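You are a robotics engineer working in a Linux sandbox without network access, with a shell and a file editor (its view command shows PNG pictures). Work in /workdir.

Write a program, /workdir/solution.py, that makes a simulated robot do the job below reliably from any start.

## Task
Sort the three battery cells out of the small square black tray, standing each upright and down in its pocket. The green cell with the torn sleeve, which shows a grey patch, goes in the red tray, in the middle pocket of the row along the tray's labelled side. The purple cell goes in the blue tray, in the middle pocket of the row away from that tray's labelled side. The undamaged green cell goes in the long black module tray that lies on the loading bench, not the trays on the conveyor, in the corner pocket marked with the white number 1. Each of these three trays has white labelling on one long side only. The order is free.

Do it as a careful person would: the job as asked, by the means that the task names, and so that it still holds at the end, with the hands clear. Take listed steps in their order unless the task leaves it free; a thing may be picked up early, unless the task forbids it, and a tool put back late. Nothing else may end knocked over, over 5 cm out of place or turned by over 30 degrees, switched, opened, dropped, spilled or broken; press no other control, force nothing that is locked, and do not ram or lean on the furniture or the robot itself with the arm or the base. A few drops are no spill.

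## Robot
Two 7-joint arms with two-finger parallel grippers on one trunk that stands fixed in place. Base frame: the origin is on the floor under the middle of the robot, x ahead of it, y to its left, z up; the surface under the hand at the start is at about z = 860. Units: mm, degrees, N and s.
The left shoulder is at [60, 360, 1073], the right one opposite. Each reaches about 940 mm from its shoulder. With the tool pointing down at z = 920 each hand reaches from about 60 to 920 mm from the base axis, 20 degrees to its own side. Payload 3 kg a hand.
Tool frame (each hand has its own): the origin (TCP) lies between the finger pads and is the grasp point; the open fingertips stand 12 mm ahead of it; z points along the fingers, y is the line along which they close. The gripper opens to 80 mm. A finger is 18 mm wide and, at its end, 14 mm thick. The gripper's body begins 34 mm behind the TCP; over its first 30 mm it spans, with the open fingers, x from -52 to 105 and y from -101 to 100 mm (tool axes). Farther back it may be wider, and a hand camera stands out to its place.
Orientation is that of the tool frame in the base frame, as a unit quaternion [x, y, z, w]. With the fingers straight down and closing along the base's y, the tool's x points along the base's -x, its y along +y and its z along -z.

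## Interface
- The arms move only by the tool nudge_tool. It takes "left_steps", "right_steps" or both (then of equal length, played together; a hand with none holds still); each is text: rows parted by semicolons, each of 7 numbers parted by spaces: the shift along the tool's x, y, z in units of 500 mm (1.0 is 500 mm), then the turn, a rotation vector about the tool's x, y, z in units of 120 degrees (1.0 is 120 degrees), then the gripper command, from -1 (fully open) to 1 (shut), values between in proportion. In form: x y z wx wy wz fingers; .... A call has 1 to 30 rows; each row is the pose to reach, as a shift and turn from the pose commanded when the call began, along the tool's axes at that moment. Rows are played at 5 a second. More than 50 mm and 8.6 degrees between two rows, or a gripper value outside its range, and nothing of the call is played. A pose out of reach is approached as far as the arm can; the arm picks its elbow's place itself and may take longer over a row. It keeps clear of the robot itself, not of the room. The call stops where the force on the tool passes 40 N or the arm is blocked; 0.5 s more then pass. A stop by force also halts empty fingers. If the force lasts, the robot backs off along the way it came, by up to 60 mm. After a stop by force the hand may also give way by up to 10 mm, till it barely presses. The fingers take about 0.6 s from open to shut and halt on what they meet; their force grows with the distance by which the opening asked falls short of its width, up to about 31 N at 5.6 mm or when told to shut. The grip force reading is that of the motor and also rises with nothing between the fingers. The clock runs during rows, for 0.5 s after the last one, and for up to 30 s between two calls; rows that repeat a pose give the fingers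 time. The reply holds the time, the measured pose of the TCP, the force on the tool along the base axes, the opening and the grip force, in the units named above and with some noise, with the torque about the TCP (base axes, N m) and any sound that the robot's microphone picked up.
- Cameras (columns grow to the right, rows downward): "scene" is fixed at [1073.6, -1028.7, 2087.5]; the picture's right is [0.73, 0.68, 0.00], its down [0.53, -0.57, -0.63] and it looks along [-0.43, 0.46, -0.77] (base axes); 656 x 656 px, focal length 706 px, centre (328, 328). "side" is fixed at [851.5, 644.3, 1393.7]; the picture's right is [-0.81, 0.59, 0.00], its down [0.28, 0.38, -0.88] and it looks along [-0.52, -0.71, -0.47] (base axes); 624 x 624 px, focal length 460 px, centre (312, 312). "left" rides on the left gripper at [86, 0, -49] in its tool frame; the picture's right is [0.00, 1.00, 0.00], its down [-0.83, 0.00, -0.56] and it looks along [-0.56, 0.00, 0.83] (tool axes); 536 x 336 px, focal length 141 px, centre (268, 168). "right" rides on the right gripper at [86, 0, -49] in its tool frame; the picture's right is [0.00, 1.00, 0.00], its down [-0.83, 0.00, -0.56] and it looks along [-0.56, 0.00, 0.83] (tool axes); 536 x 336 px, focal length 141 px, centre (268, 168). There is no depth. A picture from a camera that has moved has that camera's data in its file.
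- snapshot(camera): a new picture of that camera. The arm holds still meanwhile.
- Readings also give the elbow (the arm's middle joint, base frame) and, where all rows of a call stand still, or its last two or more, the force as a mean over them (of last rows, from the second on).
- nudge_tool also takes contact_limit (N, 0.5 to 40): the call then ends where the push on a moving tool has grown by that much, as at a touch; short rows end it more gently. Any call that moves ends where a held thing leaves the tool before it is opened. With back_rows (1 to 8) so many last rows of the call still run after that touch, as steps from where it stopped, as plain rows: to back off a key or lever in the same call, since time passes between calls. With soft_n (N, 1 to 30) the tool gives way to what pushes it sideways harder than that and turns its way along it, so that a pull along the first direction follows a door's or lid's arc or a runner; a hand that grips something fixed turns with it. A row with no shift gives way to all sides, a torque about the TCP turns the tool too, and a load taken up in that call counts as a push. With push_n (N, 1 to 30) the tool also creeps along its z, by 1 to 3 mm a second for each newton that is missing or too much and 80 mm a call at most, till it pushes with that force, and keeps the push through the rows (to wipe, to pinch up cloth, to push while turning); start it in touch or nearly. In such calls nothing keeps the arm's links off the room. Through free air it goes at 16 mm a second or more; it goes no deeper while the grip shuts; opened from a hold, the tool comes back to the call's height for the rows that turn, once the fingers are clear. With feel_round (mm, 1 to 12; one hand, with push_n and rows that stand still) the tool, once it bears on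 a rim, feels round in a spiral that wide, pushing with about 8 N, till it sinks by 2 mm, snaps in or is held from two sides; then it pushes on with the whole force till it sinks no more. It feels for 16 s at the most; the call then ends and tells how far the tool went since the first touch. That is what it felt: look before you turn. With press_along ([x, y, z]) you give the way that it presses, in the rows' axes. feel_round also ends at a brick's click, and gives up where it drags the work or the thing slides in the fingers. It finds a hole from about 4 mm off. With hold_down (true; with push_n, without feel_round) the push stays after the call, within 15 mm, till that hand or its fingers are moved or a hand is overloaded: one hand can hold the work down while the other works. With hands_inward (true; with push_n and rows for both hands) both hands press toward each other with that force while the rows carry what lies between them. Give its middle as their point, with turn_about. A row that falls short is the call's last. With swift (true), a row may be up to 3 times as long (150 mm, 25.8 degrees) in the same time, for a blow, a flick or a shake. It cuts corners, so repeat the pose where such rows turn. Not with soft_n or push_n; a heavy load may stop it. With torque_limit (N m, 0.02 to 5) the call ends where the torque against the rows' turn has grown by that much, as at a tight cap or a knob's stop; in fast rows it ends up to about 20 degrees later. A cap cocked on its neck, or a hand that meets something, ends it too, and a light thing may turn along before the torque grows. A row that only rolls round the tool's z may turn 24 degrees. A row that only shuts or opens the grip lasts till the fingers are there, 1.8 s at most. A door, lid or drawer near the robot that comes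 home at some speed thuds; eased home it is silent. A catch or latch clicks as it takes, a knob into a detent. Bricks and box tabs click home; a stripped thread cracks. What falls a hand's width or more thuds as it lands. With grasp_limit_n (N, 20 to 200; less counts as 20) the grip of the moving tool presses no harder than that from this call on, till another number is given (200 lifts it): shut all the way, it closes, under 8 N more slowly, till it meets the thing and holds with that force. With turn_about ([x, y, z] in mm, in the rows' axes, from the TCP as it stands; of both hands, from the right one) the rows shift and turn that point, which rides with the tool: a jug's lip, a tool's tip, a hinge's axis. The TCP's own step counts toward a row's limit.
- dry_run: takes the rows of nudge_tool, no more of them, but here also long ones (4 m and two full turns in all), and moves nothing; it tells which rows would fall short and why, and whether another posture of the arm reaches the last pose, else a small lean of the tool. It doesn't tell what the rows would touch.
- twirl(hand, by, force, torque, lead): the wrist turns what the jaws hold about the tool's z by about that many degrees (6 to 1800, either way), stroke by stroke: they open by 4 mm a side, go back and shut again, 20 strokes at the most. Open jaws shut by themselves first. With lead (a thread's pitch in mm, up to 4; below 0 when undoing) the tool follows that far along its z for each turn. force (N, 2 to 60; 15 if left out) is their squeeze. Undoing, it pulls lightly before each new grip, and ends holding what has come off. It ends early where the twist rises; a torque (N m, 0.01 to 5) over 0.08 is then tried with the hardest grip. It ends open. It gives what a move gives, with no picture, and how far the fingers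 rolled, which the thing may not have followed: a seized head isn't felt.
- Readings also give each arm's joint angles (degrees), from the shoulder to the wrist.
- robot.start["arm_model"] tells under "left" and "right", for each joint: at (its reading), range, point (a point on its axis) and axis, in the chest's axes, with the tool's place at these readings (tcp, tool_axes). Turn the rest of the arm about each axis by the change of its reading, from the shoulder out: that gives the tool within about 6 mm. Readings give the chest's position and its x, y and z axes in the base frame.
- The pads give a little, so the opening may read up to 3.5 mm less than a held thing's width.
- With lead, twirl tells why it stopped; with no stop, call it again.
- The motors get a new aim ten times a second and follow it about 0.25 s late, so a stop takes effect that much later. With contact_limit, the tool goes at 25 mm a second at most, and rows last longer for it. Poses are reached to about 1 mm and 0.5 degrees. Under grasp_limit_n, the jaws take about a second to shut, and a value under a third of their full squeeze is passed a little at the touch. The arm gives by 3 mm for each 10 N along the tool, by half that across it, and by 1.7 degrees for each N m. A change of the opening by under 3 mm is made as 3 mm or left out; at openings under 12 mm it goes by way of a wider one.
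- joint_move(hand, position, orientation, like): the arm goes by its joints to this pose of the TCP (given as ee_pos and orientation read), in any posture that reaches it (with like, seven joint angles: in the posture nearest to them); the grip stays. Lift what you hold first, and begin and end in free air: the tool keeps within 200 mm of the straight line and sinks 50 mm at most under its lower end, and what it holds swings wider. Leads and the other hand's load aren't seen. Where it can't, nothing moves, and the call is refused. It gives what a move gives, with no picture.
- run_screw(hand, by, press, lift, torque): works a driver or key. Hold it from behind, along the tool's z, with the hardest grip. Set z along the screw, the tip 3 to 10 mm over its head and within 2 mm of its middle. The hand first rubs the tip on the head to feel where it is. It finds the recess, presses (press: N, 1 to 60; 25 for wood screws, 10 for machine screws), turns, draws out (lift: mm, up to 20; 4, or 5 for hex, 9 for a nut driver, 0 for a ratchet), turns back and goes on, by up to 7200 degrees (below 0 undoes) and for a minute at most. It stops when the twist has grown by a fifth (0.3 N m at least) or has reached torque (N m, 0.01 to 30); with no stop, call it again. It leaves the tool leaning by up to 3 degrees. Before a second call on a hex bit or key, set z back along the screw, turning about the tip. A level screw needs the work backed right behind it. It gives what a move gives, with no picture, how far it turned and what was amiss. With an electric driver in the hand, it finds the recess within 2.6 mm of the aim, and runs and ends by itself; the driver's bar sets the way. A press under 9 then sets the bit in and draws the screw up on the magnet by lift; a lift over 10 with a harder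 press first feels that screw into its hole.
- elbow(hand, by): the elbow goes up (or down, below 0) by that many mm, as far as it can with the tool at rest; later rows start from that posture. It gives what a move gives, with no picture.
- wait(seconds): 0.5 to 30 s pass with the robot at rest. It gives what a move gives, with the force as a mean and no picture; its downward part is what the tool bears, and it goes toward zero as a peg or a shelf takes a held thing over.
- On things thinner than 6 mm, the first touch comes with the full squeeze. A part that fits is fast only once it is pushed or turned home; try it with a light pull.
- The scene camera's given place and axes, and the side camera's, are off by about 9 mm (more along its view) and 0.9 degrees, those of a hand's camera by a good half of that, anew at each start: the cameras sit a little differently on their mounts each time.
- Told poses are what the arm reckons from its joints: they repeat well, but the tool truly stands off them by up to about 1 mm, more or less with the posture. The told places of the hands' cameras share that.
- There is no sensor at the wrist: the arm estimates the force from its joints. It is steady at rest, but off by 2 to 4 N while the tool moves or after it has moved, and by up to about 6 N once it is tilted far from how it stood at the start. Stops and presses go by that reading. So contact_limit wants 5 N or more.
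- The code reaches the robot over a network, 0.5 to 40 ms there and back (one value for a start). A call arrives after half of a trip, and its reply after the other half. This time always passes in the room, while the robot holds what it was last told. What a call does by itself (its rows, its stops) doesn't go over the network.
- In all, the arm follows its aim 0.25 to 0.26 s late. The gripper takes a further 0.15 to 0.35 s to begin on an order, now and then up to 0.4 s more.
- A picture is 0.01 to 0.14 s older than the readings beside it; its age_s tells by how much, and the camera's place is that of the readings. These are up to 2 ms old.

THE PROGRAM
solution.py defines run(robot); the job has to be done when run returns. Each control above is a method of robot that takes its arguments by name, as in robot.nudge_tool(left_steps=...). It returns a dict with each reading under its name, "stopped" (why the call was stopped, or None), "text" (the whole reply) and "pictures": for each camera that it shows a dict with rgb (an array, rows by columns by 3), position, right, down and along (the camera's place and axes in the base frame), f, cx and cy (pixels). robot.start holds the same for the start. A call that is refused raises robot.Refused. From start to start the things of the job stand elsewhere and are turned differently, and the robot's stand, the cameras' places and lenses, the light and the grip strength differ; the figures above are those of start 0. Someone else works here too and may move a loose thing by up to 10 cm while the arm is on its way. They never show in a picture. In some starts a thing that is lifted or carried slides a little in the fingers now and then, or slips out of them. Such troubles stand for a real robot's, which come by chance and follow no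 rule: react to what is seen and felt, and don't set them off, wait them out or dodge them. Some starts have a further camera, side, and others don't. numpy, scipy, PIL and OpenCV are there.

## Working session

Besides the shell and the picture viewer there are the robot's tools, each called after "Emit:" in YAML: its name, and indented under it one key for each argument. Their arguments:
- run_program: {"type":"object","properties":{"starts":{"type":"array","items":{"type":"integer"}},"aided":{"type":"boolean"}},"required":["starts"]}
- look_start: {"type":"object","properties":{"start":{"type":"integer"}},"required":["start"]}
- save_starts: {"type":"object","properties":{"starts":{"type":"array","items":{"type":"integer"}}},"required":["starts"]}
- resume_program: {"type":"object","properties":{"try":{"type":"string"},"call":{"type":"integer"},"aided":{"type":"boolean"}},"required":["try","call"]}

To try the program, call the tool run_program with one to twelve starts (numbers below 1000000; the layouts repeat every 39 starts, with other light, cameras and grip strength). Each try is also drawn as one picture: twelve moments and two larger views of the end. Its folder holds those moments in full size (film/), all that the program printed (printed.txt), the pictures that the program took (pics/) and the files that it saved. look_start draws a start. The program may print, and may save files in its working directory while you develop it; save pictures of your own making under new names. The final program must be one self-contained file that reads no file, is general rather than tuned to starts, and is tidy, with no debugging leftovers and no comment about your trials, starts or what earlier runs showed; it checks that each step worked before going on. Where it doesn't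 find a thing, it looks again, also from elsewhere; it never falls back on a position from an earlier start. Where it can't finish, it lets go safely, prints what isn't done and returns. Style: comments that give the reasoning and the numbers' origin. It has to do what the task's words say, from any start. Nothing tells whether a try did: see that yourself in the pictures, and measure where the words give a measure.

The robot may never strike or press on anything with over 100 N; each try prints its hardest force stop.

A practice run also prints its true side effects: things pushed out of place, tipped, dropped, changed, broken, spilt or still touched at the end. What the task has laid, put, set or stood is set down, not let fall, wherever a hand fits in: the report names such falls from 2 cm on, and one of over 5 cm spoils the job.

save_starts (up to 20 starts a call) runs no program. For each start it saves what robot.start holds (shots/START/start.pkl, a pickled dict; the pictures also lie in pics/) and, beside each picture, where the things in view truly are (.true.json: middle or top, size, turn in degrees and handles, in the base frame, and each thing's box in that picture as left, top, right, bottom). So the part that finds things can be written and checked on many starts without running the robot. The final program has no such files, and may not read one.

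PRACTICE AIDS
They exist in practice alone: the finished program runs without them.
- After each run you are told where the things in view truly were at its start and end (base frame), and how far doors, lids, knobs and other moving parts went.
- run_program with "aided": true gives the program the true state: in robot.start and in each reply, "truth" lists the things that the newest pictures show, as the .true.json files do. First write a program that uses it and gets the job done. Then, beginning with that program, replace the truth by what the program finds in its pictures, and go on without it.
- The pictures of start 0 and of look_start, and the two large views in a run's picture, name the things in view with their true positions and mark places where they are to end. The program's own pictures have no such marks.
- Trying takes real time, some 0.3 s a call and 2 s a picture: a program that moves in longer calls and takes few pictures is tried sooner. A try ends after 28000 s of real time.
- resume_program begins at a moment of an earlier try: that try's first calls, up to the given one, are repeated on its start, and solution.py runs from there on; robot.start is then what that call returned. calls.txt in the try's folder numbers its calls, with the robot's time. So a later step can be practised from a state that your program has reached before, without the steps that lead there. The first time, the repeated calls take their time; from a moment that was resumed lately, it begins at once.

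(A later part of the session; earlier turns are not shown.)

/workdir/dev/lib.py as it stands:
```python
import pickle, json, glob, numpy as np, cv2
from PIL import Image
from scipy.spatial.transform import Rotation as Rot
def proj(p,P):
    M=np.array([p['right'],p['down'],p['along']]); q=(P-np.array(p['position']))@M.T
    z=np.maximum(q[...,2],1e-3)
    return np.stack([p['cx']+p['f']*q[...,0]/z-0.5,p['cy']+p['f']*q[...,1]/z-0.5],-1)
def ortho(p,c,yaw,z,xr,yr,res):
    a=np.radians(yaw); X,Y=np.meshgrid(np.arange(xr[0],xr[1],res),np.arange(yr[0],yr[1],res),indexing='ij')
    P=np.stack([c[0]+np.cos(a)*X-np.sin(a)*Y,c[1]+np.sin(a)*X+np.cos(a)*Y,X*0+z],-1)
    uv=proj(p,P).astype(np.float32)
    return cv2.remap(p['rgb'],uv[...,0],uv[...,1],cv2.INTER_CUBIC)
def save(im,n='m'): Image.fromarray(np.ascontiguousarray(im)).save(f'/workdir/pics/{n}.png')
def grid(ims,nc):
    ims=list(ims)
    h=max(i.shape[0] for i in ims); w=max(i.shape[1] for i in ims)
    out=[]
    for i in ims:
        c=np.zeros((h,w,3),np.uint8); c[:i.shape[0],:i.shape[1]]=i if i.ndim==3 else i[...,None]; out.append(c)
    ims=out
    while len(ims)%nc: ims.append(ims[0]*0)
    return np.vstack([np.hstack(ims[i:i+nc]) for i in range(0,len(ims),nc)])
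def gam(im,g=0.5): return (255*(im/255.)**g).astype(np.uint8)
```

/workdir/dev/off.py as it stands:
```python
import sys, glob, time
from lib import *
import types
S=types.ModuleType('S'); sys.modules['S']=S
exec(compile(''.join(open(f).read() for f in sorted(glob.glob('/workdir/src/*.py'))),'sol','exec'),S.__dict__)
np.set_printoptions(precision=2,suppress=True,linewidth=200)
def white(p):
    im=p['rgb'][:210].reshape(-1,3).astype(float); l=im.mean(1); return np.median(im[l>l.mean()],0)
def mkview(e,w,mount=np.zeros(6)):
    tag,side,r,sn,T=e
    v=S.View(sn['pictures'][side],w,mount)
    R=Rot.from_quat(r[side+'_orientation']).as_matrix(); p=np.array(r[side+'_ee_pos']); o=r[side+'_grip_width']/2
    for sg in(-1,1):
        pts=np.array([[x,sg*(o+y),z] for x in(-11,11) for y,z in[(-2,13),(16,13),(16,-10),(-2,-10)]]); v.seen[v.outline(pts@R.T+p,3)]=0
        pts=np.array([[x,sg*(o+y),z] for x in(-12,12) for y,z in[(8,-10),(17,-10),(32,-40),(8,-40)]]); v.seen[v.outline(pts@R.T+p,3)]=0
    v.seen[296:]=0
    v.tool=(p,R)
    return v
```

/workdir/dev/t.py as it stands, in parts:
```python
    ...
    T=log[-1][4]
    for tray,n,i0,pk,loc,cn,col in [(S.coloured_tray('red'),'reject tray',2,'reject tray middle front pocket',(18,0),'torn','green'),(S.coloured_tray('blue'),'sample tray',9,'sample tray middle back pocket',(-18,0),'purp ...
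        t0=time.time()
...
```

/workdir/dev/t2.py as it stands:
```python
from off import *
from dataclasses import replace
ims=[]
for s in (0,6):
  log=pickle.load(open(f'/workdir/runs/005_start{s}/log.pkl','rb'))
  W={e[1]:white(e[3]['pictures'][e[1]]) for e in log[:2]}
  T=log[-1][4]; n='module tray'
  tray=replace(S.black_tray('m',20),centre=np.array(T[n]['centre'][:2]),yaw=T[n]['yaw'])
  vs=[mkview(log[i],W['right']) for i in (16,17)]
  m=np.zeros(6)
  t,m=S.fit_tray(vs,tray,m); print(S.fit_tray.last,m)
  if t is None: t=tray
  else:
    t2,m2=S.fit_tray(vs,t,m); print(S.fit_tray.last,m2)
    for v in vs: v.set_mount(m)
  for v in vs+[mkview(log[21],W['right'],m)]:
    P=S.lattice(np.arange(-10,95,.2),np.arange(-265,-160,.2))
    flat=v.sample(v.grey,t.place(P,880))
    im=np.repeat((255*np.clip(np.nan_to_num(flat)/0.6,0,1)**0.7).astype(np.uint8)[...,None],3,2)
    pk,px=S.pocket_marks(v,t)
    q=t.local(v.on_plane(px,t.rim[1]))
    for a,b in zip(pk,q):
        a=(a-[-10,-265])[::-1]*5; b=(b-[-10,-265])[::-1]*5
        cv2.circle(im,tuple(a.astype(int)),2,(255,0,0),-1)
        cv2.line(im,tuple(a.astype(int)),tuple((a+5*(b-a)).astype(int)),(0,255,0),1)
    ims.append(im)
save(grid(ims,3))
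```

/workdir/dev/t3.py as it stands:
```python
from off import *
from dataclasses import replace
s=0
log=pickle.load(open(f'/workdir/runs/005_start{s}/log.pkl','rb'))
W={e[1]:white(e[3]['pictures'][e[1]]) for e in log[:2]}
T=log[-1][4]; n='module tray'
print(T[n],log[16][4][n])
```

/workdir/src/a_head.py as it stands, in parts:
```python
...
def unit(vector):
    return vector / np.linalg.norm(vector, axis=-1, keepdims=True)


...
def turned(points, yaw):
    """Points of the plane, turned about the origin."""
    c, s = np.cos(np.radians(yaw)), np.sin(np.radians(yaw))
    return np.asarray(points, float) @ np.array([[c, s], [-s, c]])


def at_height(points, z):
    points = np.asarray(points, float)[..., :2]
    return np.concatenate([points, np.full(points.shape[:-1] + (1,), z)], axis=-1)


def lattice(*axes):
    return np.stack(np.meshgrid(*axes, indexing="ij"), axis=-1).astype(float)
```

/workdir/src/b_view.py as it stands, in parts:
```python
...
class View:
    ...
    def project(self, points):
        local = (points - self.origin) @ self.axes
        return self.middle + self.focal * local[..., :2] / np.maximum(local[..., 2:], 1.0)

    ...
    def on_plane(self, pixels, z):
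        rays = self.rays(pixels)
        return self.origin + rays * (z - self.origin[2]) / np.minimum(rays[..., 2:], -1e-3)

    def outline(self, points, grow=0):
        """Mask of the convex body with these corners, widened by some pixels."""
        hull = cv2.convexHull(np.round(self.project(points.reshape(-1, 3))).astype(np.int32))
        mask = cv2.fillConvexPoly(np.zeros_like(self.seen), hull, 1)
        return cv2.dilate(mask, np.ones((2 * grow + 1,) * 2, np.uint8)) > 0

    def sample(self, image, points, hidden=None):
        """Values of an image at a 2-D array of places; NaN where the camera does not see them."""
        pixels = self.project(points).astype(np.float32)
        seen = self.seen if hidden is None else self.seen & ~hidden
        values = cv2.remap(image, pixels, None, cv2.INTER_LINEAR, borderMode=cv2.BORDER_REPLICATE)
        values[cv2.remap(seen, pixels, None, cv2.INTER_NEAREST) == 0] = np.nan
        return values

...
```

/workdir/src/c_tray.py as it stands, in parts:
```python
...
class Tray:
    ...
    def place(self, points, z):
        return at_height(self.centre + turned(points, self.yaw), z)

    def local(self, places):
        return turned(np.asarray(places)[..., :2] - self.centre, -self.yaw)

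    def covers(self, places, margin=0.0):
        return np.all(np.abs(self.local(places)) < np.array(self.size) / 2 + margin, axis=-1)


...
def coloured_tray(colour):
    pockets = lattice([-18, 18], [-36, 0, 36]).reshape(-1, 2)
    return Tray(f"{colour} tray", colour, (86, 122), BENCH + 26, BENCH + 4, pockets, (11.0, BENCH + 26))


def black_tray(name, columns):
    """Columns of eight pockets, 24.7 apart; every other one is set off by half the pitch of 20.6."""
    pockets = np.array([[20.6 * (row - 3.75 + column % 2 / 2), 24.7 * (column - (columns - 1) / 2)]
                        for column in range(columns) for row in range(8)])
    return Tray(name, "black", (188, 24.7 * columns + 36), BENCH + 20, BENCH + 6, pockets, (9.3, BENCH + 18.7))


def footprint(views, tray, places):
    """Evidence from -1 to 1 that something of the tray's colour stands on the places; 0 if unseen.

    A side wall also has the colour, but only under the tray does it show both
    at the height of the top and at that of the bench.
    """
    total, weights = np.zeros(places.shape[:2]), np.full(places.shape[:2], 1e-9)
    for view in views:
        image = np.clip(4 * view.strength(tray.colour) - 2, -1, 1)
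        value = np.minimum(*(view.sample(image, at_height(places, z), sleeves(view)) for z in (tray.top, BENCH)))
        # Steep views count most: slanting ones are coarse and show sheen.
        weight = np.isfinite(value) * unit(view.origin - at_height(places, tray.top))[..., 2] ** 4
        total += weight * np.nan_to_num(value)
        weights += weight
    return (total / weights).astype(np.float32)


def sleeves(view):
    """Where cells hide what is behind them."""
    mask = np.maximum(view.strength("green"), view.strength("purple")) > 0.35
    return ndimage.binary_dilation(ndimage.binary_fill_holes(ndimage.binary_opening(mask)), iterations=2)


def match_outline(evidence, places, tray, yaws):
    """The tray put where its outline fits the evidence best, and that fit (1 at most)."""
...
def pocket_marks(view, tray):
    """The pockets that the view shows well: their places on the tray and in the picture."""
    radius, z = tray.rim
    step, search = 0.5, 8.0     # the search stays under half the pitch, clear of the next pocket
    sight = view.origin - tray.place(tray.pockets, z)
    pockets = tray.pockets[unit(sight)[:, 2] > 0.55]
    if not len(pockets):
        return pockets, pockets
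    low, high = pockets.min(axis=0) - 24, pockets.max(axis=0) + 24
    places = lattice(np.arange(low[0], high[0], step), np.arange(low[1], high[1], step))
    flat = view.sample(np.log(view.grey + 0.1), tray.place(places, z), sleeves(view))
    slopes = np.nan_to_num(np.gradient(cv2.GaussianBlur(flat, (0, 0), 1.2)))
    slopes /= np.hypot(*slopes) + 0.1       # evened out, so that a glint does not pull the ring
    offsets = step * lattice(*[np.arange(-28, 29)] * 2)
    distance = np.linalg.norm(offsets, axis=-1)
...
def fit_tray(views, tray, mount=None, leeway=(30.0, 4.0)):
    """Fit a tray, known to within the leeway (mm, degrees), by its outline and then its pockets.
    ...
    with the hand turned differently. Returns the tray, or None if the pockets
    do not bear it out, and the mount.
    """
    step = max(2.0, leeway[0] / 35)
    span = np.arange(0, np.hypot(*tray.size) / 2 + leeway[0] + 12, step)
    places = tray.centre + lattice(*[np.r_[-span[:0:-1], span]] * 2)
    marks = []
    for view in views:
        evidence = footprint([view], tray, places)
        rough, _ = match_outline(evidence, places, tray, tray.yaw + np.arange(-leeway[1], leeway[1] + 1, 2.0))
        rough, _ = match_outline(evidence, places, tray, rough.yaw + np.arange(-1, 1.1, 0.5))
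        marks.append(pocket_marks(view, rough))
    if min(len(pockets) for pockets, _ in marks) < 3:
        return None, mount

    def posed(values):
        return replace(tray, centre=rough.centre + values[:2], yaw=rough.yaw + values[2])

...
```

```bash
cd /workdir/dev && cat >> t3.py <<'E'
tray=replace(S.black_tray('m',20),centre=np.array(T[n]['centre'][:2]),yaw=T[n]['yaw'])
for i in (16,17):
    v=mkview(log[i],W['right'])
    step=2.; span=np.arange(0,np.hypot(*tray.size)/2+42,step); places=tray.centre+S.lattice(*[np.r_[-span[:0:-1],span]]*2)
    ev=S.footprint([v],tray,places)
    for y in np.arange(-5,5.1,0.5):
        r,sc=S.match_outline(ev,places,tray,[tray.yaw+y]); print(y,tray.local(r.centre),round(sc,3),len(S.pocket_marks(v,r)[0]))
E
python3 t3.py
```

```text
{'name': 'module tray', 'centre': [480.0, -681.0, 870.0], 'size': [192.0, 534.0, 20.0], 'yaw': 21.0, 'tilt': 0, 'foot_top_z': [860.0, 880.0]} {'name': 'module tray', 'centre': [480.0, -681.0, 870.0], 'size': [192.0, 534.0, 20.0], 'yaw': 21.0, 'tilt': 0, 'foot_top_z': [860.0, 880.0]}
-5.0 [-3.3  -3.02] 0.527 40
-4.5 [-3.3  -3.02] 0.538 36
-4.0 [-3.3  -3.02] 0.55 35
-3.5 [-1.43 -3.73] 0.563 28
-3.0 [-1.43 -3.73] 0.579 26
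-2.5 [-1.43 -3.73] 0.595 29
-2.0 [-1.43 -3.73] 0.611 35
-1.5 [-1.43 -3.73] 0.629 40
-1.0 [-1.43 -3.73] 0.647 42
-0.5 [-1.43 -3.73] 0.664 45
0.0 [-2.15 -5.6 ] 0.678 24
0.5 [ -1.72 -10.05] 0.684 0
1.0 [ -1.72 -10.05] 0.678 1
1.5 [ -1.72 -10.05] 0.665 1
2.0 [ -2.43 -11.92] 0.648 6
2.5 [ -2.43 -11.92] 0.627 9
3.0 [ -4.3 -11.2] 0.607 5
3.5 [ -4.3 -11.2] 0.59 7
4.0 [ -5.02 -13.07] 0.572 17
4.5 [ -6.88 -12.35] 0.557 16
5.0 [ -6.88 -12.35] 0.541 15
-5.0 [17.95 -9.03] 0.27 16
-4.5 [16.09 -8.32] 0.272 15
-4.0 [14.22 -7.6 ] 0.273 13
-3.5 [12.35 -6.88] 0.275 13
-3.0 [10.49 -6.17] 0.276 15
-2.5 [ 8.62 -5.45] 0.277 17
-2.0 [ 6.75 -4.73] 0.278 20
-1.5 [ 6.75 -4.73] 0.279 21
-1.0 [ 4.88 -4.02] 0.28 26
-0.5 [ 3.02 -3.3 ] 0.28 37
0.0 [ 1.15 -2.58] 0.28 38
0.5 [-0.72 -1.87] 0.279 39
1.0 [-2.58 -1.15] 0.277 39
1.5 [-3.3  -3.02] 0.276 37
2.0 [-5.17 -2.3 ] 0.274 38
2.5 [-5.88 -4.17] 0.272 33
3.0 [-7.75 -3.45] 0.269 33
3.5 [-8.47 -5.32] 0.266 23
4.0 [-10.34  -4.6 ] 0.264 27
4.5 [-12.92  -5.75] 0.261 23
5.0 [-13.64  -7.62] 0.258 16
```

```bash
cd /workdir && python3 - <<'E'
import re
p='src/c_tray.py'; s=open(p).read()
s=s.replace("""        evidence = footprint([view], tray, places)
""","""        evidence = footprint([view], tray, places) * (view.steepness(at_height(places, tray.top)) > 0.55)
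""")
s=s.replace("weight = np.isfinite(value) * unit(view.origin - at_height(places, tray.top))[..., 2] ** 4","weight = np.isfinite(value) * view.steepness(at_height(places, tray.top)) ** 4")
s=s.replace("""    sight = view.origin - tray.place(tray.pockets, z)
    pockets = tray.pockets[unit(sight)[:, 2] > 0.55]
""","""    pockets = tray.pockets[view.steepness(tray.place(tray.pockets, z)) > 0.55]
""")
open(p,'w').write(s)
p='src/b_view.py'; s=open(p).read()
s=s.replace('''    def outline(self''','''    def steepness(self, points):
        """Sine of the angle at which the camera looks down on the points."""
        return unit(self.origin - points)[..., 2]

    def outline(self''')
open(p,'w').write(s)
E
cd dev && python3 t.py; python3 - <<'E'
import pickle
d=pickle.load(open('/workdir/shots/0/start.pkl','rb')); print(d.keys()); print(d['arm_model']['left'])
E
```

```text
0 t [ 5.27  2.54  6.94 -0.04  0.08  0.02] 0.08 | [-1.3  -0.55  2.  ] 0.2 0.16 | [ 0.23 -0.63 49.5 ] [-0.3  0.4] 0.33 | [ 0.21 -0.24 49.44] [-0.3 -0.2] 0.51 | [0.16 0.52] [0. 0.] 0.3
0 p [ 5.21  2.45  7.48 -0.01  0.07  0.02] 0.05 | [-0.42 -0.88 -2.9 ] 5.7 0.23 | none | none |  0.2
0 g [-1.02  2.86  7.11  1.04  0.13  0.09] 0.43 | [-1.79  0.62 -0.1 ] 1.4 0.16 | [ 0.29  0.73 50.81] [-0.4 -0.7] 0.28 | [ 0.11  0.69 50.36] [-0.2 -0.6] 0.29 | [-1.3  -0.61] [-1. -1.] 1.0
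2 t [ 0.04 -2.11 -1.09  0.06 -0.01 -0.01] 0.09 | [-0.79 -0.66  1.01] 0.6 0.17 | [-0.48 -0.26 49.71] [0.5 0.2] 0.23 | [-0.61 -0.89 49.26] [0.6 0.6] 0.42 | [ 0.31 -1.  ] [ 0. -1.] 0.4
2 p [ 0.24 -2.46 -0.91  0.01 -0.02 -0.01] 0.07 | [ 0.53  0.21 -1.89] 4.5 0.18 | [-0.04  0.16 48.99] [-0.  -0.1] 0.42 | [ 0.68 -0.32 49.61] [-0.9  0.2] 0.55 | [-0.17 -0.13] [0. 0.] 0.4
2 g [-3.18  3.34  4.01  0.12 -0.12 -0.06] 0.33 | [-2.4  -0.03  5.51] 5.0 0.26 | [-0.35 -0.04 48.59] [ 0.3 -0.2] 0.32 | [-0.35 -0.25 48.42] [0.3 0. ] 0.33 | [  7.34 -26.18] [0. 0.] 1.0
4 t [ 4.54  1.28  2.62 -0.16  0.04 -0.01] 0.15 | [-1.03 -0.57  1.91] 0.4 0.19 | [-0.1  -0.85 49.25] [0.1 0.7] 0.31 | [-0.02 -0.82 49.14] [-0.   0.6] 0.49 | [-0.34 -0.71] [0. 0.] 0.4
4 p [ 4.34  1.14  2.24 -0.16  0.01 -0.03] 0.12 | [ 0.19 -1.35 -0.83] 5.1 0.31 | [-0.4  -0.52 47.18] [0.4 0.4] 0.58 | [ 1.02 -0.56 47.55] [-1.3  0.3] 0.4 | [-1.93  0.16] [0. 0.] 0.4
4 g [-0.05  1.06  5.29  0.33  0.6   0.19] 0.21 | [1.65 0.76 0.73] 0.5 0.31 | [-0.78  0.33 47.51] [ 0.8 -0.5] 0.21 | [-1.    0.32 46.92] [ 1.1 -0.4] 0.21 | [-0.14  2.05] [0. 1.] 1.0
5 t [ 5.22 -3.99 -3.23  0.09  0.09  0.02] 0.07 | [-1.65  0.95  3.02] 1.7 0.16 | [-0.49 -0.03 49.96] [0.5 0.3] 0.23 | [-0.26  0.1  49.7 ] [0.2 0.1] 0.28 | [-0.16 -1.53] [ 0. -1.] 0.3
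5 p [ 5.52 -3.76 -3.03  0.12  0.11  0.04] 0.09 | [ 0.24  0.92 -1.83] 5.0 0.17 | none | none |  0.2
5 g [ 0.62 -1.67 -4.61  0.4   0.29  0.13] 0.29 | [0.43 1.63 0.23] 4.2 0.16 | [ 0.06  1.95 49.46] [-0.1 -1.2] 0.4 | [ 0.39  1.65 48.99] [-0.5 -1. ] 0.41 | [0.02 0.17] [ 0. -1.] 1.0
6 t [-2.04  1.51  0.14 -0.24  0.    0.02] 0.16 | [-6.37  0.02  9.93] 9.1 0.25 | [ 0.8   0.56 50.15] [-0.8 -0. ] 0.31 | [ 1.   -0.03 50.35] [-1.1  0.5] 0.41 |  0.3
6 p [-2.09  2.04 -0.23 -0.19  0.02  0.03] 0.16 | [-0.33  0.04 -0.11] 3.4 0.26 | [ 0.48  0.39 47.19] [-0.6  0.3] 0.48 | [ 1.84  0.61 47.7 ] [-2.2  0. ] 0.45 |  0.4
6 g [-0.38  1.31 -3.51 -0.06  0.05  0.03] 0.31 | [0.15 0.59 2.92] 1.4 0.16 | [-0.41  0.42 48.46] [ 0.4 -0.4] 0.28 | [-0.49  0.19 48.52] [ 0.5 -0.1] 0.2 | [  2.98 -26.45] [0. 0.] 1.0
7 t [-2.72 -0.07  0.61 -0.02 -0.03 -0.  ] 0.08 | [-0.4   0.21 -1.18] 3.4 0.12 | [ 0.21  0.16 49.22] [-0.2  0.1] 0.13 | none |  0.3
7 p [-2.9  -0.4   0.    0.   -0.06 -0.01] 0.05 | [-1.03  0.67 -0.86] 2.5 0.19 | [-0.23  0.12 48.81] [ 0.2 -0.1] 0.55 | [ 0.58  0.25 49.01] [-0.7 -0.1] 0.33 | [-0.29  0.5 ] [0. 0.] 0.3
7 g [ 0.66  1.35  1.1   0.09 -0.    0.  ] 0.25 | [-0.12  0.58  3.  ] 1.6 0.25 | none | none |  0.7
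8 t [-1.71 -1.95 -7.69 -0.2   0.05  0.05] 0.2 | [ 0.06  0.9  -1.06] 4.4 0.13 | [-0.22  0.55 49.54] [ 0.3 -0.1] 0.26 | [-0.14  0.27 49.47] [0.1 0.2] 0.33 | [ 1.04 -0.99] [0. 0.] 0.3
8 p [-1.9  -1.55 -7.95 -0.11  0.03  0.04] 0.2 | [ 0.77  1.63 -2.39] 6.1 0.13 | [ 0.41  0.36 47.53] [-0.6 -0.1] 0.5 | [ 0.76 -0.   47.82] [-1.   0.2] 0.5 | [-0.28 -0.75] [ 0. -1.] 0.4
8 g [-1.09 -4.88  0.67 -0.22  0.07  0.06] 0.27 | [-0.08 -0.54  2.78] 1.0 0.12 | [-0.92 -0.61 47.57] [1.  0.3] 0.29 | [-0.97 -0.51 47.45] [1.1 0.4] 0.28 | [ 10.89 -25.18] [2. 0.] 1.0
9 t [-2.62 -2.73  4.99  0.01 -0.1  -0.04] 0.08 | [-1.73  0.49  2.73] 1.9 0.25 | [-0.78 -0.77 48.83] [0.8 0.4] 0.24 | [-0.65 -0.3  48.93] [0.7 0. ] 0.48 | [ 0.06 -0.68] [1. 0.] 0.3
9 p [-2.99 -2.86  5.05 -0.02 -0.07 -0.02] 0.08 | [ 1.54 -0.13 -5.44] 12.6 0.32 | [-0.41 -0.18 48.48] [ 0.4 -0.1] 0.61 | [ 0.93  0.06 48.88] [-1.1 -0.5] 0.63 | [ 0.34 -0.56] [ 1. -1.] 0.4
9 g [1.97 4.68 3.32 0.27 0.11 0.05] 0.41 | [-3.49  0.69  6.75] 5.2 0.22 | [ 1.23  0.69 48.95] [-1.4 -0.5] 0.34 | [ 1.    0.45 48.79] [-1.2 -0.3] 0.25 | [-0.53 -0.33] [0. 0.] 0.9
dict_keys(['stopped', 'text', 'clock', 'left_ee_pos', 'left_orientation', 'left_force', 'left_ft_torque', 'left_grip_width', 'left_grip_force', 'left_joint angles', 'left_elbow', 'right_ee_pos', 'right_orientation', 'right_force', 'right_ft_torque', 'right_grip_width', 'right_grip_force', 'right_joint angles', 'right_elbow', 'chest position', 'chest axes', 'pictures', 'arm_model'])
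{'at': [20.8, -6.58, 4.81, 109.96, 0.54, 76.6, 25.41], 'range': [[-164.0, 164.0], [-99.0, 99.0], [-164.0, 164.0], [6.0, 174.0], [-164.0, 164.0], [-33.0, 179.0], [-209.0, 119.0]], 'point': [[60.0, 360.0, 0.0], [60.0, 360.0, 0.0], [26.2, 372.9, 313.9], [100.1, 337.4, 323.3], [454.3, 167.9, 314.6], [454.3, 167.9, 314.6], [533.7, 130.1, 207.5]], 'axis': [[0.0, 0.0, -1.0], [0.3551, 0.9348, 0.0], [0.1071, -0.0407, -0.9934], [0.4318, 0.9019, 0.0096], [-0.8784, 0.418, 0.2318], [0.4298, 0.9029, 0.0004], [-0.0001, -0.0004, 1.0]], 'slides': [False, False, False, False, False, False, False], 'tcp': [533.7, 130.2, 107.5], 'tool_axes': [[-1.0, 0.0007, -0.0001], [0.0008, 1.0, 0.0004], [0.0001, 0.0004, -1.0]]}
```

```bash
cd /workdir/dev && sed -i 's/for s in (0,6):/for s in (0,9):/' t2.py && python3 t2.py
```

```text
(np.float64(0.41505704781490005), [30, 37], array([-3.73,  2.  ,  0.99])) [ 0.12  3.46  7.38  1.24 -0.16 -0.09]
(np.float64(0.43050435066268755), [79, 39], array([-0.15,  2.21, -0.46])) [-1.02  2.82  7.09  1.03  0.13  0.09]
(np.float64(0.40300742823441793), [62, 42], array([ 5.82, -1.44, -0.78])) [2.   4.76 3.32 0.29 0.1  0.04]
(np.float64(0.4118837549588552), [62, 42], array([-0.01,  2.01, -0.5 ])) [1.97 4.68 3.32 0.27 0.11 0.05]
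```

View /workdir/pics/m.png

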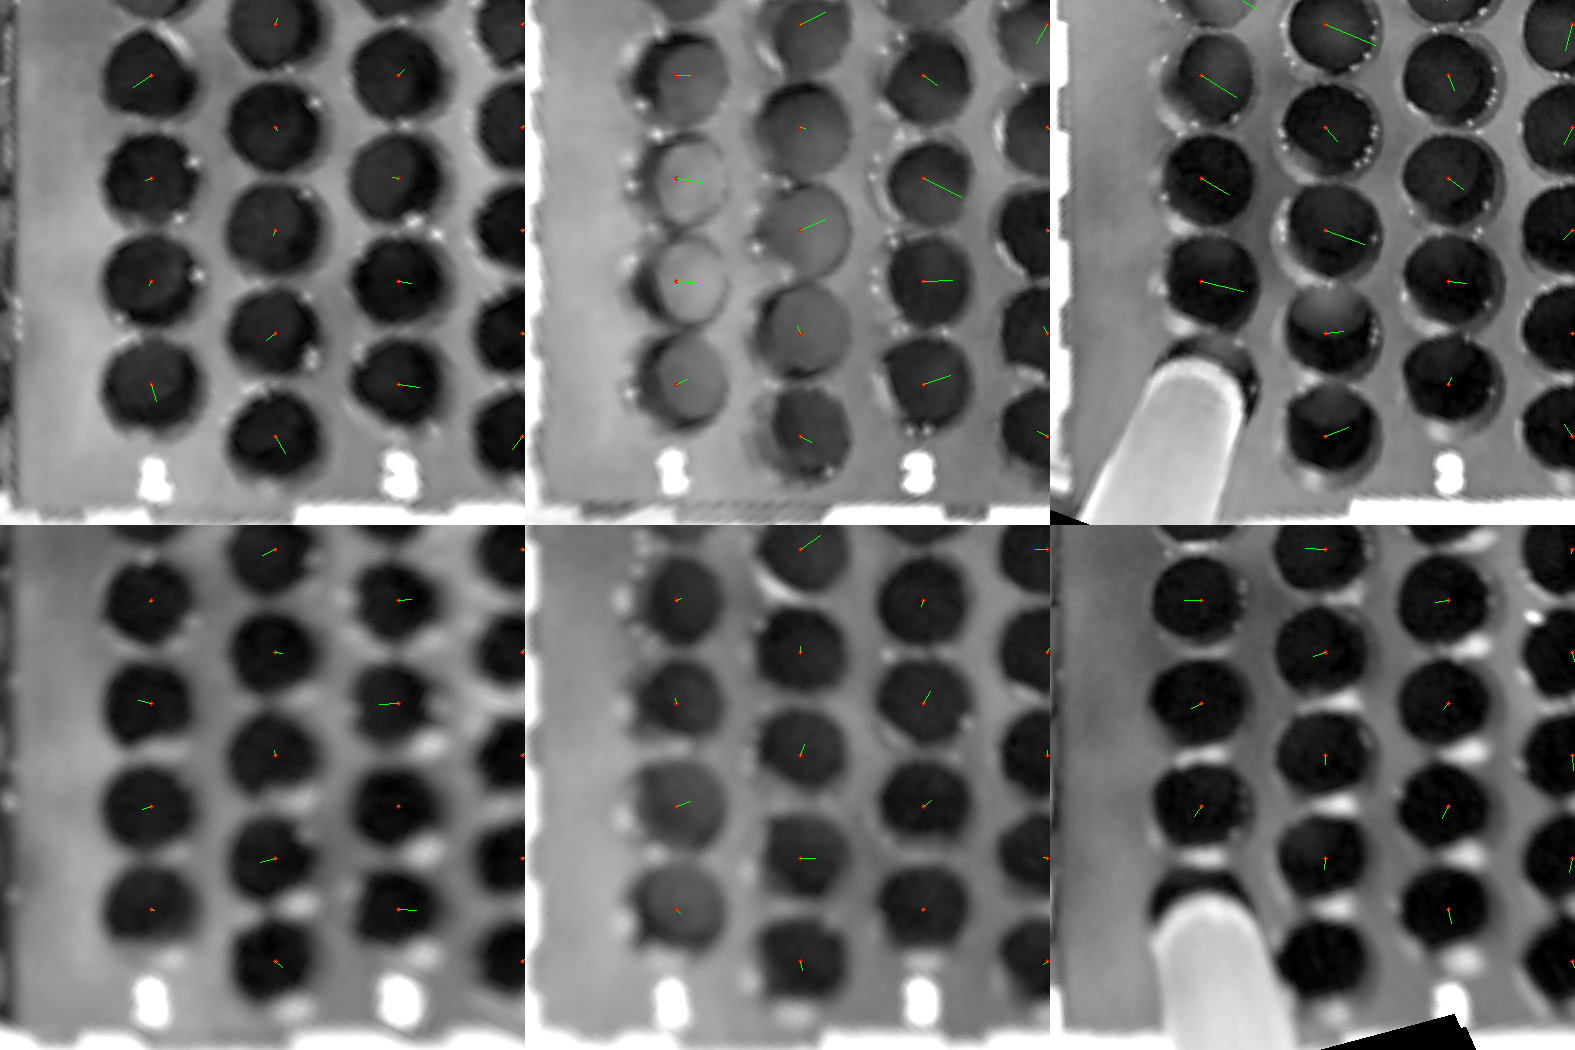

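```bash
cd /workdir/dev && cat > t4.py <<'E'
from off import *
from dataclasses import replace
ims=[]
for s in (0,2,4,5,6,7,8,9):
    log=pickle.load(open(f'/workdir/runs/005_start{s}/log.pkl','rb'))
    W={e[1]:white(e[3]['pictures'][e[1]]) for e in log[:2]}
    T=log[-1][4]
    m=np.zeros(6)
    for col,n,i0 in [('red','reject tray',2),('blue','sample tray',9)]:
        tr=replace(S.coloured_tray(col),centre=np.array(T[n]['centre'][:2]),yaw=T[n]['yaw'])
        vs=[mkview(log[i],W['left']) for i in(i0,i0+1)]
        tr,m=S.fit_tray(vs,tr,m)
        out={1:[],-1:[]}
        for i,e in enumerate(log):
            if e[1]!='left' or e[0] in('shut','lift'): continue
            v=mkview(e,W['left'],m)
            for sg in(1,-1):
                g=S.lattice(np.arange(-50,50.1,1),np.arange(865,882.1,1))
                P=tr.place(np.stack([g[...,0]*0+41*sg,g[...,0]*sg],-1),0); P[...,2]=g[...,1]
                nrm=S.at_height(S.turned([sg,0],tr.yaw),0); c=P.mean((0,1))
                if (v.origin-c)@nrm<=0: continue
                px=v.project(P[[0,0,-1,-1],[0,-1,-1,0]]); area=cv2.contourArea(px.astype(np.float32))
                h=area/np.linalg.norm(px[0]-px[3])
                val=v.sample(v.rgb.min(2),P,S.sleeves(v))
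                if np.isfinite(val).mean()<0.9 or h<2: continue
                out[sg].append((round(h,1),round(float(np.nanpercentile(val,85)),2)))
                if s in(0,6) : ims.append(cv2.resize((np.clip(np.nan_to_num(v.sample(v.rgb,P)),0,1.2)*210).astype(np.uint8).transpose(1,0,2)[::-1],None,fx=3,fy=3))
        print(s,col,'+',' '.join(f'{a}:{b}' for a,b in sorted(out[1])),'  -',' '.join(f'{a}:{b}' for a,b in sorted(out[-1])))
save(grid(ims,4))
E
python3 t4.py
```

```text
0 red + 26.6:0.63   - 2.0:0.36
0 blue + 7.2:0.68 7.5:0.73 12.9:0.7   - 
2 red + 2.1:0.5 3.7:0.46 4.4:0.52 12.7:0.62   - 
2 blue + 2.3:0.54 2.9:0.49 2.9:0.74 8.3:0.77 9.7:0.88   - 
4 red + 2.5:0.54 4.0:0.49 8.5:0.73 13.0:0.72 18.9:0.73   - 
4 blue + 5.3:0.67 5.6:0.67 9.5:0.71   - 3.4:0.36 4.0:0.48 4.1:0.42
5 red +    - 2.5:0.35 6.8:0.3
5 blue +    - 3.3:0.42 3.5:0.33 5.2:0.36 6.0:0.33 6.3:0.29 9.0:0.31 12.1:0.29 12.1:0.33
6 red + 2.1:0.56 2.2:0.54 4.5:0.65 5.7:0.89 8.9:1.05   - 
6 blue +    - 2.1:0.38 2.4:0.4 5.7:0.33 6.2:0.29 6.6:0.3 8.3:0.21 8.8:0.28 9.3:0.28
7 red +    - 2.4:0.33 4.2:0.31
7 blue + 2.2:0.5 3.4:0.7 3.9:0.71 5.3:0.81 6.4:0.72 11.4:0.69   - 
8 red +    - 7.2:0.18 9.8:0.27 11.1:0.13 15.9:0.11
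8 blue + 3.4:0.63 5.1:0.62 5.9:0.54   - 
9 red + 4.2:0.5   - 18.7:0.16
9 blue + 2.3:0.46 2.7:0.51 3.1:0.54 7.9:0.61   - 6.1:0.29
```

View /workdir/pics/m.png

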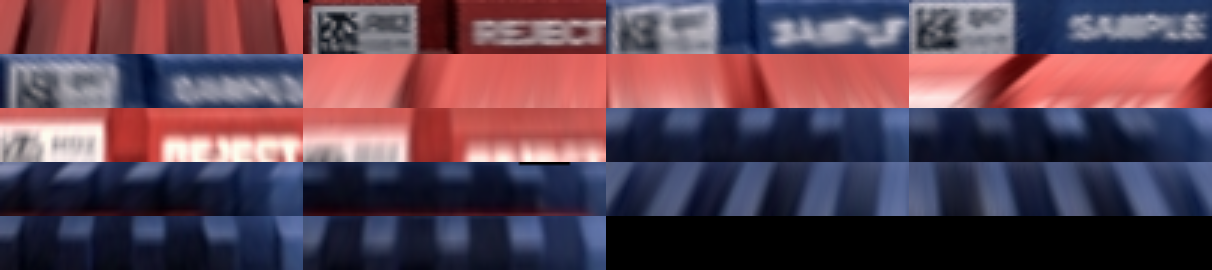

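```bash
cd /workdir/dev && cat > t5.py <<'E'
from off import *
from dataclasses import replace
from scipy import ndimage
def ground(view,trays):
    light=cv2.GaussianBlur(np.log(view.grey+0.05),(0,0),1.0)
    rgb=cv2.GaussianBlur(view.rgb,(0,0),1.0)
    even=(np.hypot(*np.gradient(light))<0.012)&(rgb.min(2)>0.85*rgb.max(2))&(np.abs(light)<0.45)&(view.seen>0)
    labels,_=ndimage.label(ndimage.binary_erosion(even,iterations=2))
    known=np.any([view.outline(np.array([t.place(S.lattice([-.5,.5],[-.5,.5])*t.size,z) for z in(860,t.top)]),2) for t in trays if ((t.place([0,0],860)-view.origin)@view.axes[:,2])>50],0)
    floor=view.on_plane(S.lattice(*map(np.arange,view.seen.shape))[...,::-1],860)
    near=np.any([t.covers(floor,40) for t in trays],0)
    cnt=np.bincount(labels[near]); cnt[0]=0
    bench=ndimage.binary_dilation(np.isin(labels,np.flatnonzero(cnt>30)),iterations=5)
    return bench,known,floor
ims=[]
for s,idx in ((0,(0,1,16)),(4,(0,9,10)),(6,(0,1,9)),(9,(0,1,17))):
    log=pickle.load(open(f'/workdir/runs/005_start{s}/log.pkl','rb'))
    W={e[1]:white(e[3]['pictures'][e[1]]) for e in log[:2]}
    T=log[-1][4]
    trays=[replace(t,centre=np.array(T[n]['centre'][:2]),yaw=T[n]['yaw']) for t,n in [(S.coloured_tray('red'),'reject tray'),(S.coloured_tray('blue'),'sample tray'),(S.black_tray('m',20),'module tray'),(S.black_tray('s',6),[k for k in T if 'spare' in k][0])]]
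    for i in idx:
        e=log[i]; v=mkview(e,W[e[1]]); t0=time.time(); b,k,fl=ground(v,trays); print(time.time()-t0,np.percentile(fl[b][:,0],0.5))
        im=e[3]['pictures'][e[1]]['rgb'].copy(); im[b]=im[b]*[0.6,1,0.6]; im[k]=im[k]*0.7+[70,70,0]
        ims.append(im)
save(grid(ims,3))
E
python3 t5.py
```

```text
0.04860258102416992 213.1762875160416
0.043946266174316406 249.11907859149193
0.04228544235229492 265.2624109439867
0.04575514793395996 212.6535526256474
0.04515266418457031 346.4526145624085
0.04525446891784668 355.68058811380405
0.044260263442993164 212.9211098933523
0.04403853416442871 213.07033415937792
0.042455196380615234 252.08511217870728
0.04445981979370117 211.7607479662165
0.04395437240600586 212.6424399833175
0.043914079666137695 189.93638202709843
```

View /workdir/pics/m.png

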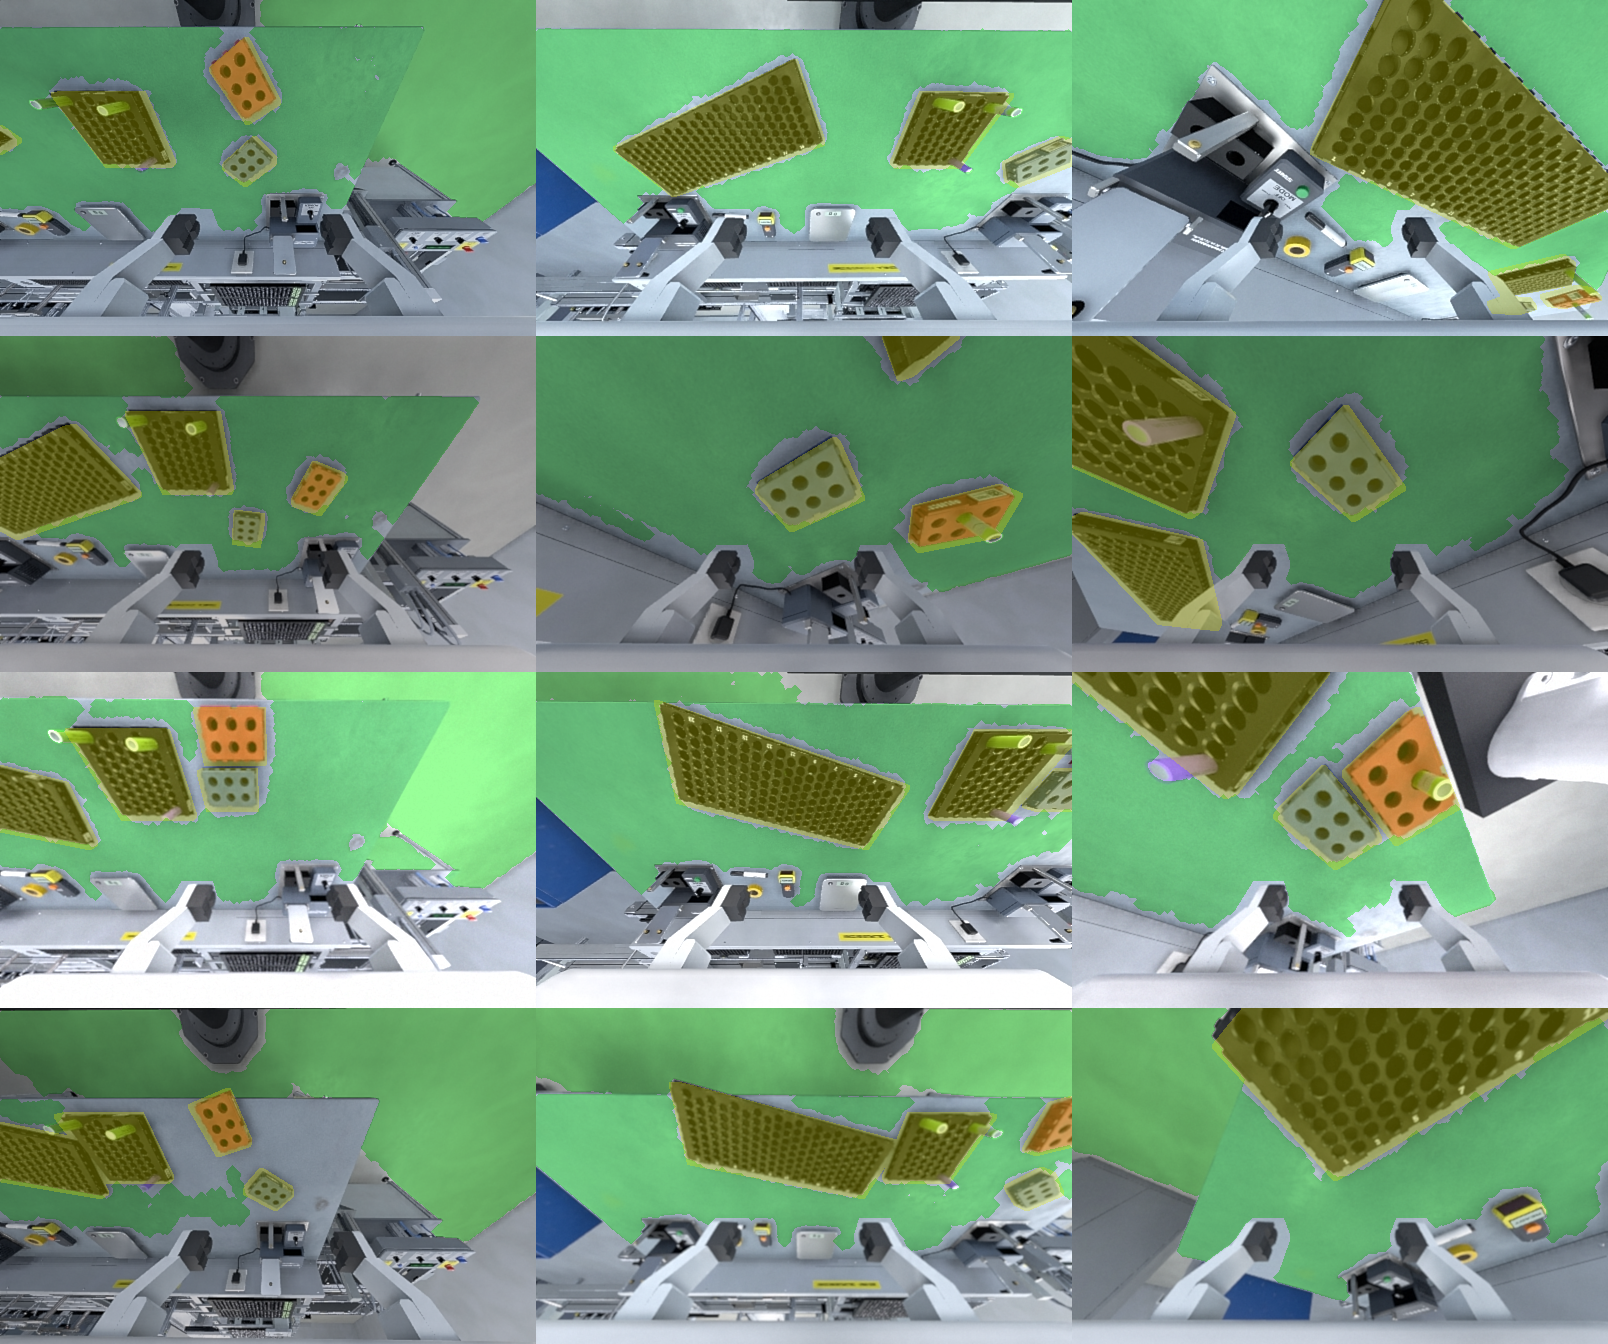

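```bash
cd /workdir/dev && cat > t6.py <<'E'
from off import *
from dataclasses import replace
ims=[]
for s,i in ((5,14),(5,15),(5,22),(6,22),(2,22),(0,22),(7,20),(0,16)):
    log=pickle.load(open(f'/workdir/runs/005_start{s}/log.pkl','rb'))
    W={e[1]:white(e[3]['pictures'][e[1]]) for e in log[:2]}
    e=log[i]; v=mkview(e,W[e[1]]); cn='purple' if i<16 else 'green'
    t=e[4][cn+' battery cell']; c=np.array(t['centre']) if i!=16 else np.array([705,-866,908.])
    u=np.round(v.project(c)).astype(int); print(s,i,t,v.rgb[u[1],u[0]])
    im=np.pad(e[3]['pictures'][e[1]]['rgb'],((50,50),(50,50),(0,0)))[u[1]:u[1]+100,u[0]:u[0]+100]
    ims.append(cv2.resize(im,None,fx=3,fy=3,interpolation=cv2.INTER_CUBIC))
print(v.rgb[192,230],v.rgb[255,288],v.rgb[250,225])
save(grid(ims,4))
for s in range(0,39,4):
    d=pickle.load(open(f'/workdir/shots/{s}/start.pkl','rb')); print(d['left_ee_pos'],d['right_ee_pos'],d['right_orientation'],d['arm_model']['right']['range'][6])
E
python3 t6.py
```

```text
5 14 {'name': 'purple battery cell', 'centre': [575.0, -40.0, 879.0], 'size': [18.0, 18.0, 65.0], 'yaw': 27.0, 'tilt': 109, 'foot_top_z': [859.0, 900.0]} [0.56 0.46 0.85]
5 15 {'name': 'purple battery cell', 'centre': [575.0, -40.0, 879.0], 'size': [18.0, 18.0, 65.0], 'yaw': 27.0, 'tilt': 109, 'foot_top_z': [859.0, 900.0]} [0.62 0.5  0.88]
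5 22 {'name': 'green battery cell', 'centre': [540.0, -962.0, 892.0], 'size': [18.0, 18.0, 65.0], 'yaw': -62.0, 'tilt': 180, 'foot_top_z': [860.0, 925.0]} [0.76 1.03 0.36]
6 22 {'name': 'green battery cell', 'centre': [365.0, -225.0, 892.0], 'size': [18.0, 18.0, 65.0], 'yaw': -25.0, 'tilt': 180, 'foot_top_z': [860.0, 925.0]} [0.99 1.2  0.59]
2 22 {'name': 'green battery cell', 'centre': [478.0, -186.0, 888.0], 'size': [18.0, 18.0, 65.0], 'yaw': -95.0, 'tilt': 90, 'foot_top_z': [877.0, 898.0]} [1.14 1.33 0.72]
0 22 {'name': 'green battery cell', 'centre': [669.0, -863.0, 871.0], 'size': [18.0, 18.0, 65.0], 'yaw': 176.0, 'tilt': 94, 'foot_top_z': [858.0, 885.0]} [0.85 1.03 0.54]
7 20 {'name': 'green battery cell', 'centre': [447.0, 176.0, 888.0], 'size': [18.0, 18.0, 65.0], 'yaw': 91.0, 'tilt': 90, 'foot_top_z': [877.0, 898.0]} [0.84 1.08 0.44]
0 16 {'name': 'green battery cell', 'centre': [373.0, -147.0, 898.0], 'size': [18.0, 18.0, 65.0], 'yaw': 180.0, 'tilt': 0, 'foot_top_z': [866.0, 931.0]} [0.59 1.01 0.66]
[0.58 1.   0.65] [0.83 0.77 0.22] [0.44 0.37 0.28]
[533.8, 130.3, 1180.6] [488.4, -296.5, 1181.5] [0.0, 1.0, -0.001, 0.0] [-209.0, 119.0]
[425.7, 327.2, 1126.1] [483.9, -33.1, 1192.4] [0.001, 1.0, 0.0, 0.0] [-209.0, 119.0]
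[487.6, 302.7, 1170.8] [616.6, -247.4, 1167.8] [0.001, 1.0, 0.0, 0.0] [-209.0, 119.0]
[521.4, 369.1, 1194.2] [540.3, -155.0, 1154.6] [-0.001, 1.0, -0.001, -0.001] [-209.0, 119.0]
[518.6, 390.5, 1198.5] [474.6, -101.5, 1190.8] [0.0, 1.0, 0.001, 0.0] [-209.0, 119.0]
[433.6, 372.6, 1208.3] [634.2, -91.8, 1158.5] [0.001, 1.0, 0.001, 0.0] [-209.0, 119.0]
[467.6, 220.0, 1132.2] [570.9, -229.1, 1128.8] [0.0, 1.0, 0.0, 0.0] [-209.0, 119.0]
[641.8, 161.1, 1119.2] [414.6, -311.9, 1181.7] [0.0, 1.0, 0.0, -0.001] [-209.0, 119.0]
[645.0, 178.9, 1168.6] [531.4, -358.4, 1196.8] [0.0, 1.0, 0.0, -0.001] [-209.0, 119.0]
[499.4, 389.3, 1167.1] [550.5, -110.8, 1182.9] [0.0, 1.0, 0.0, 0.0] [-209.0, 119.0]
```

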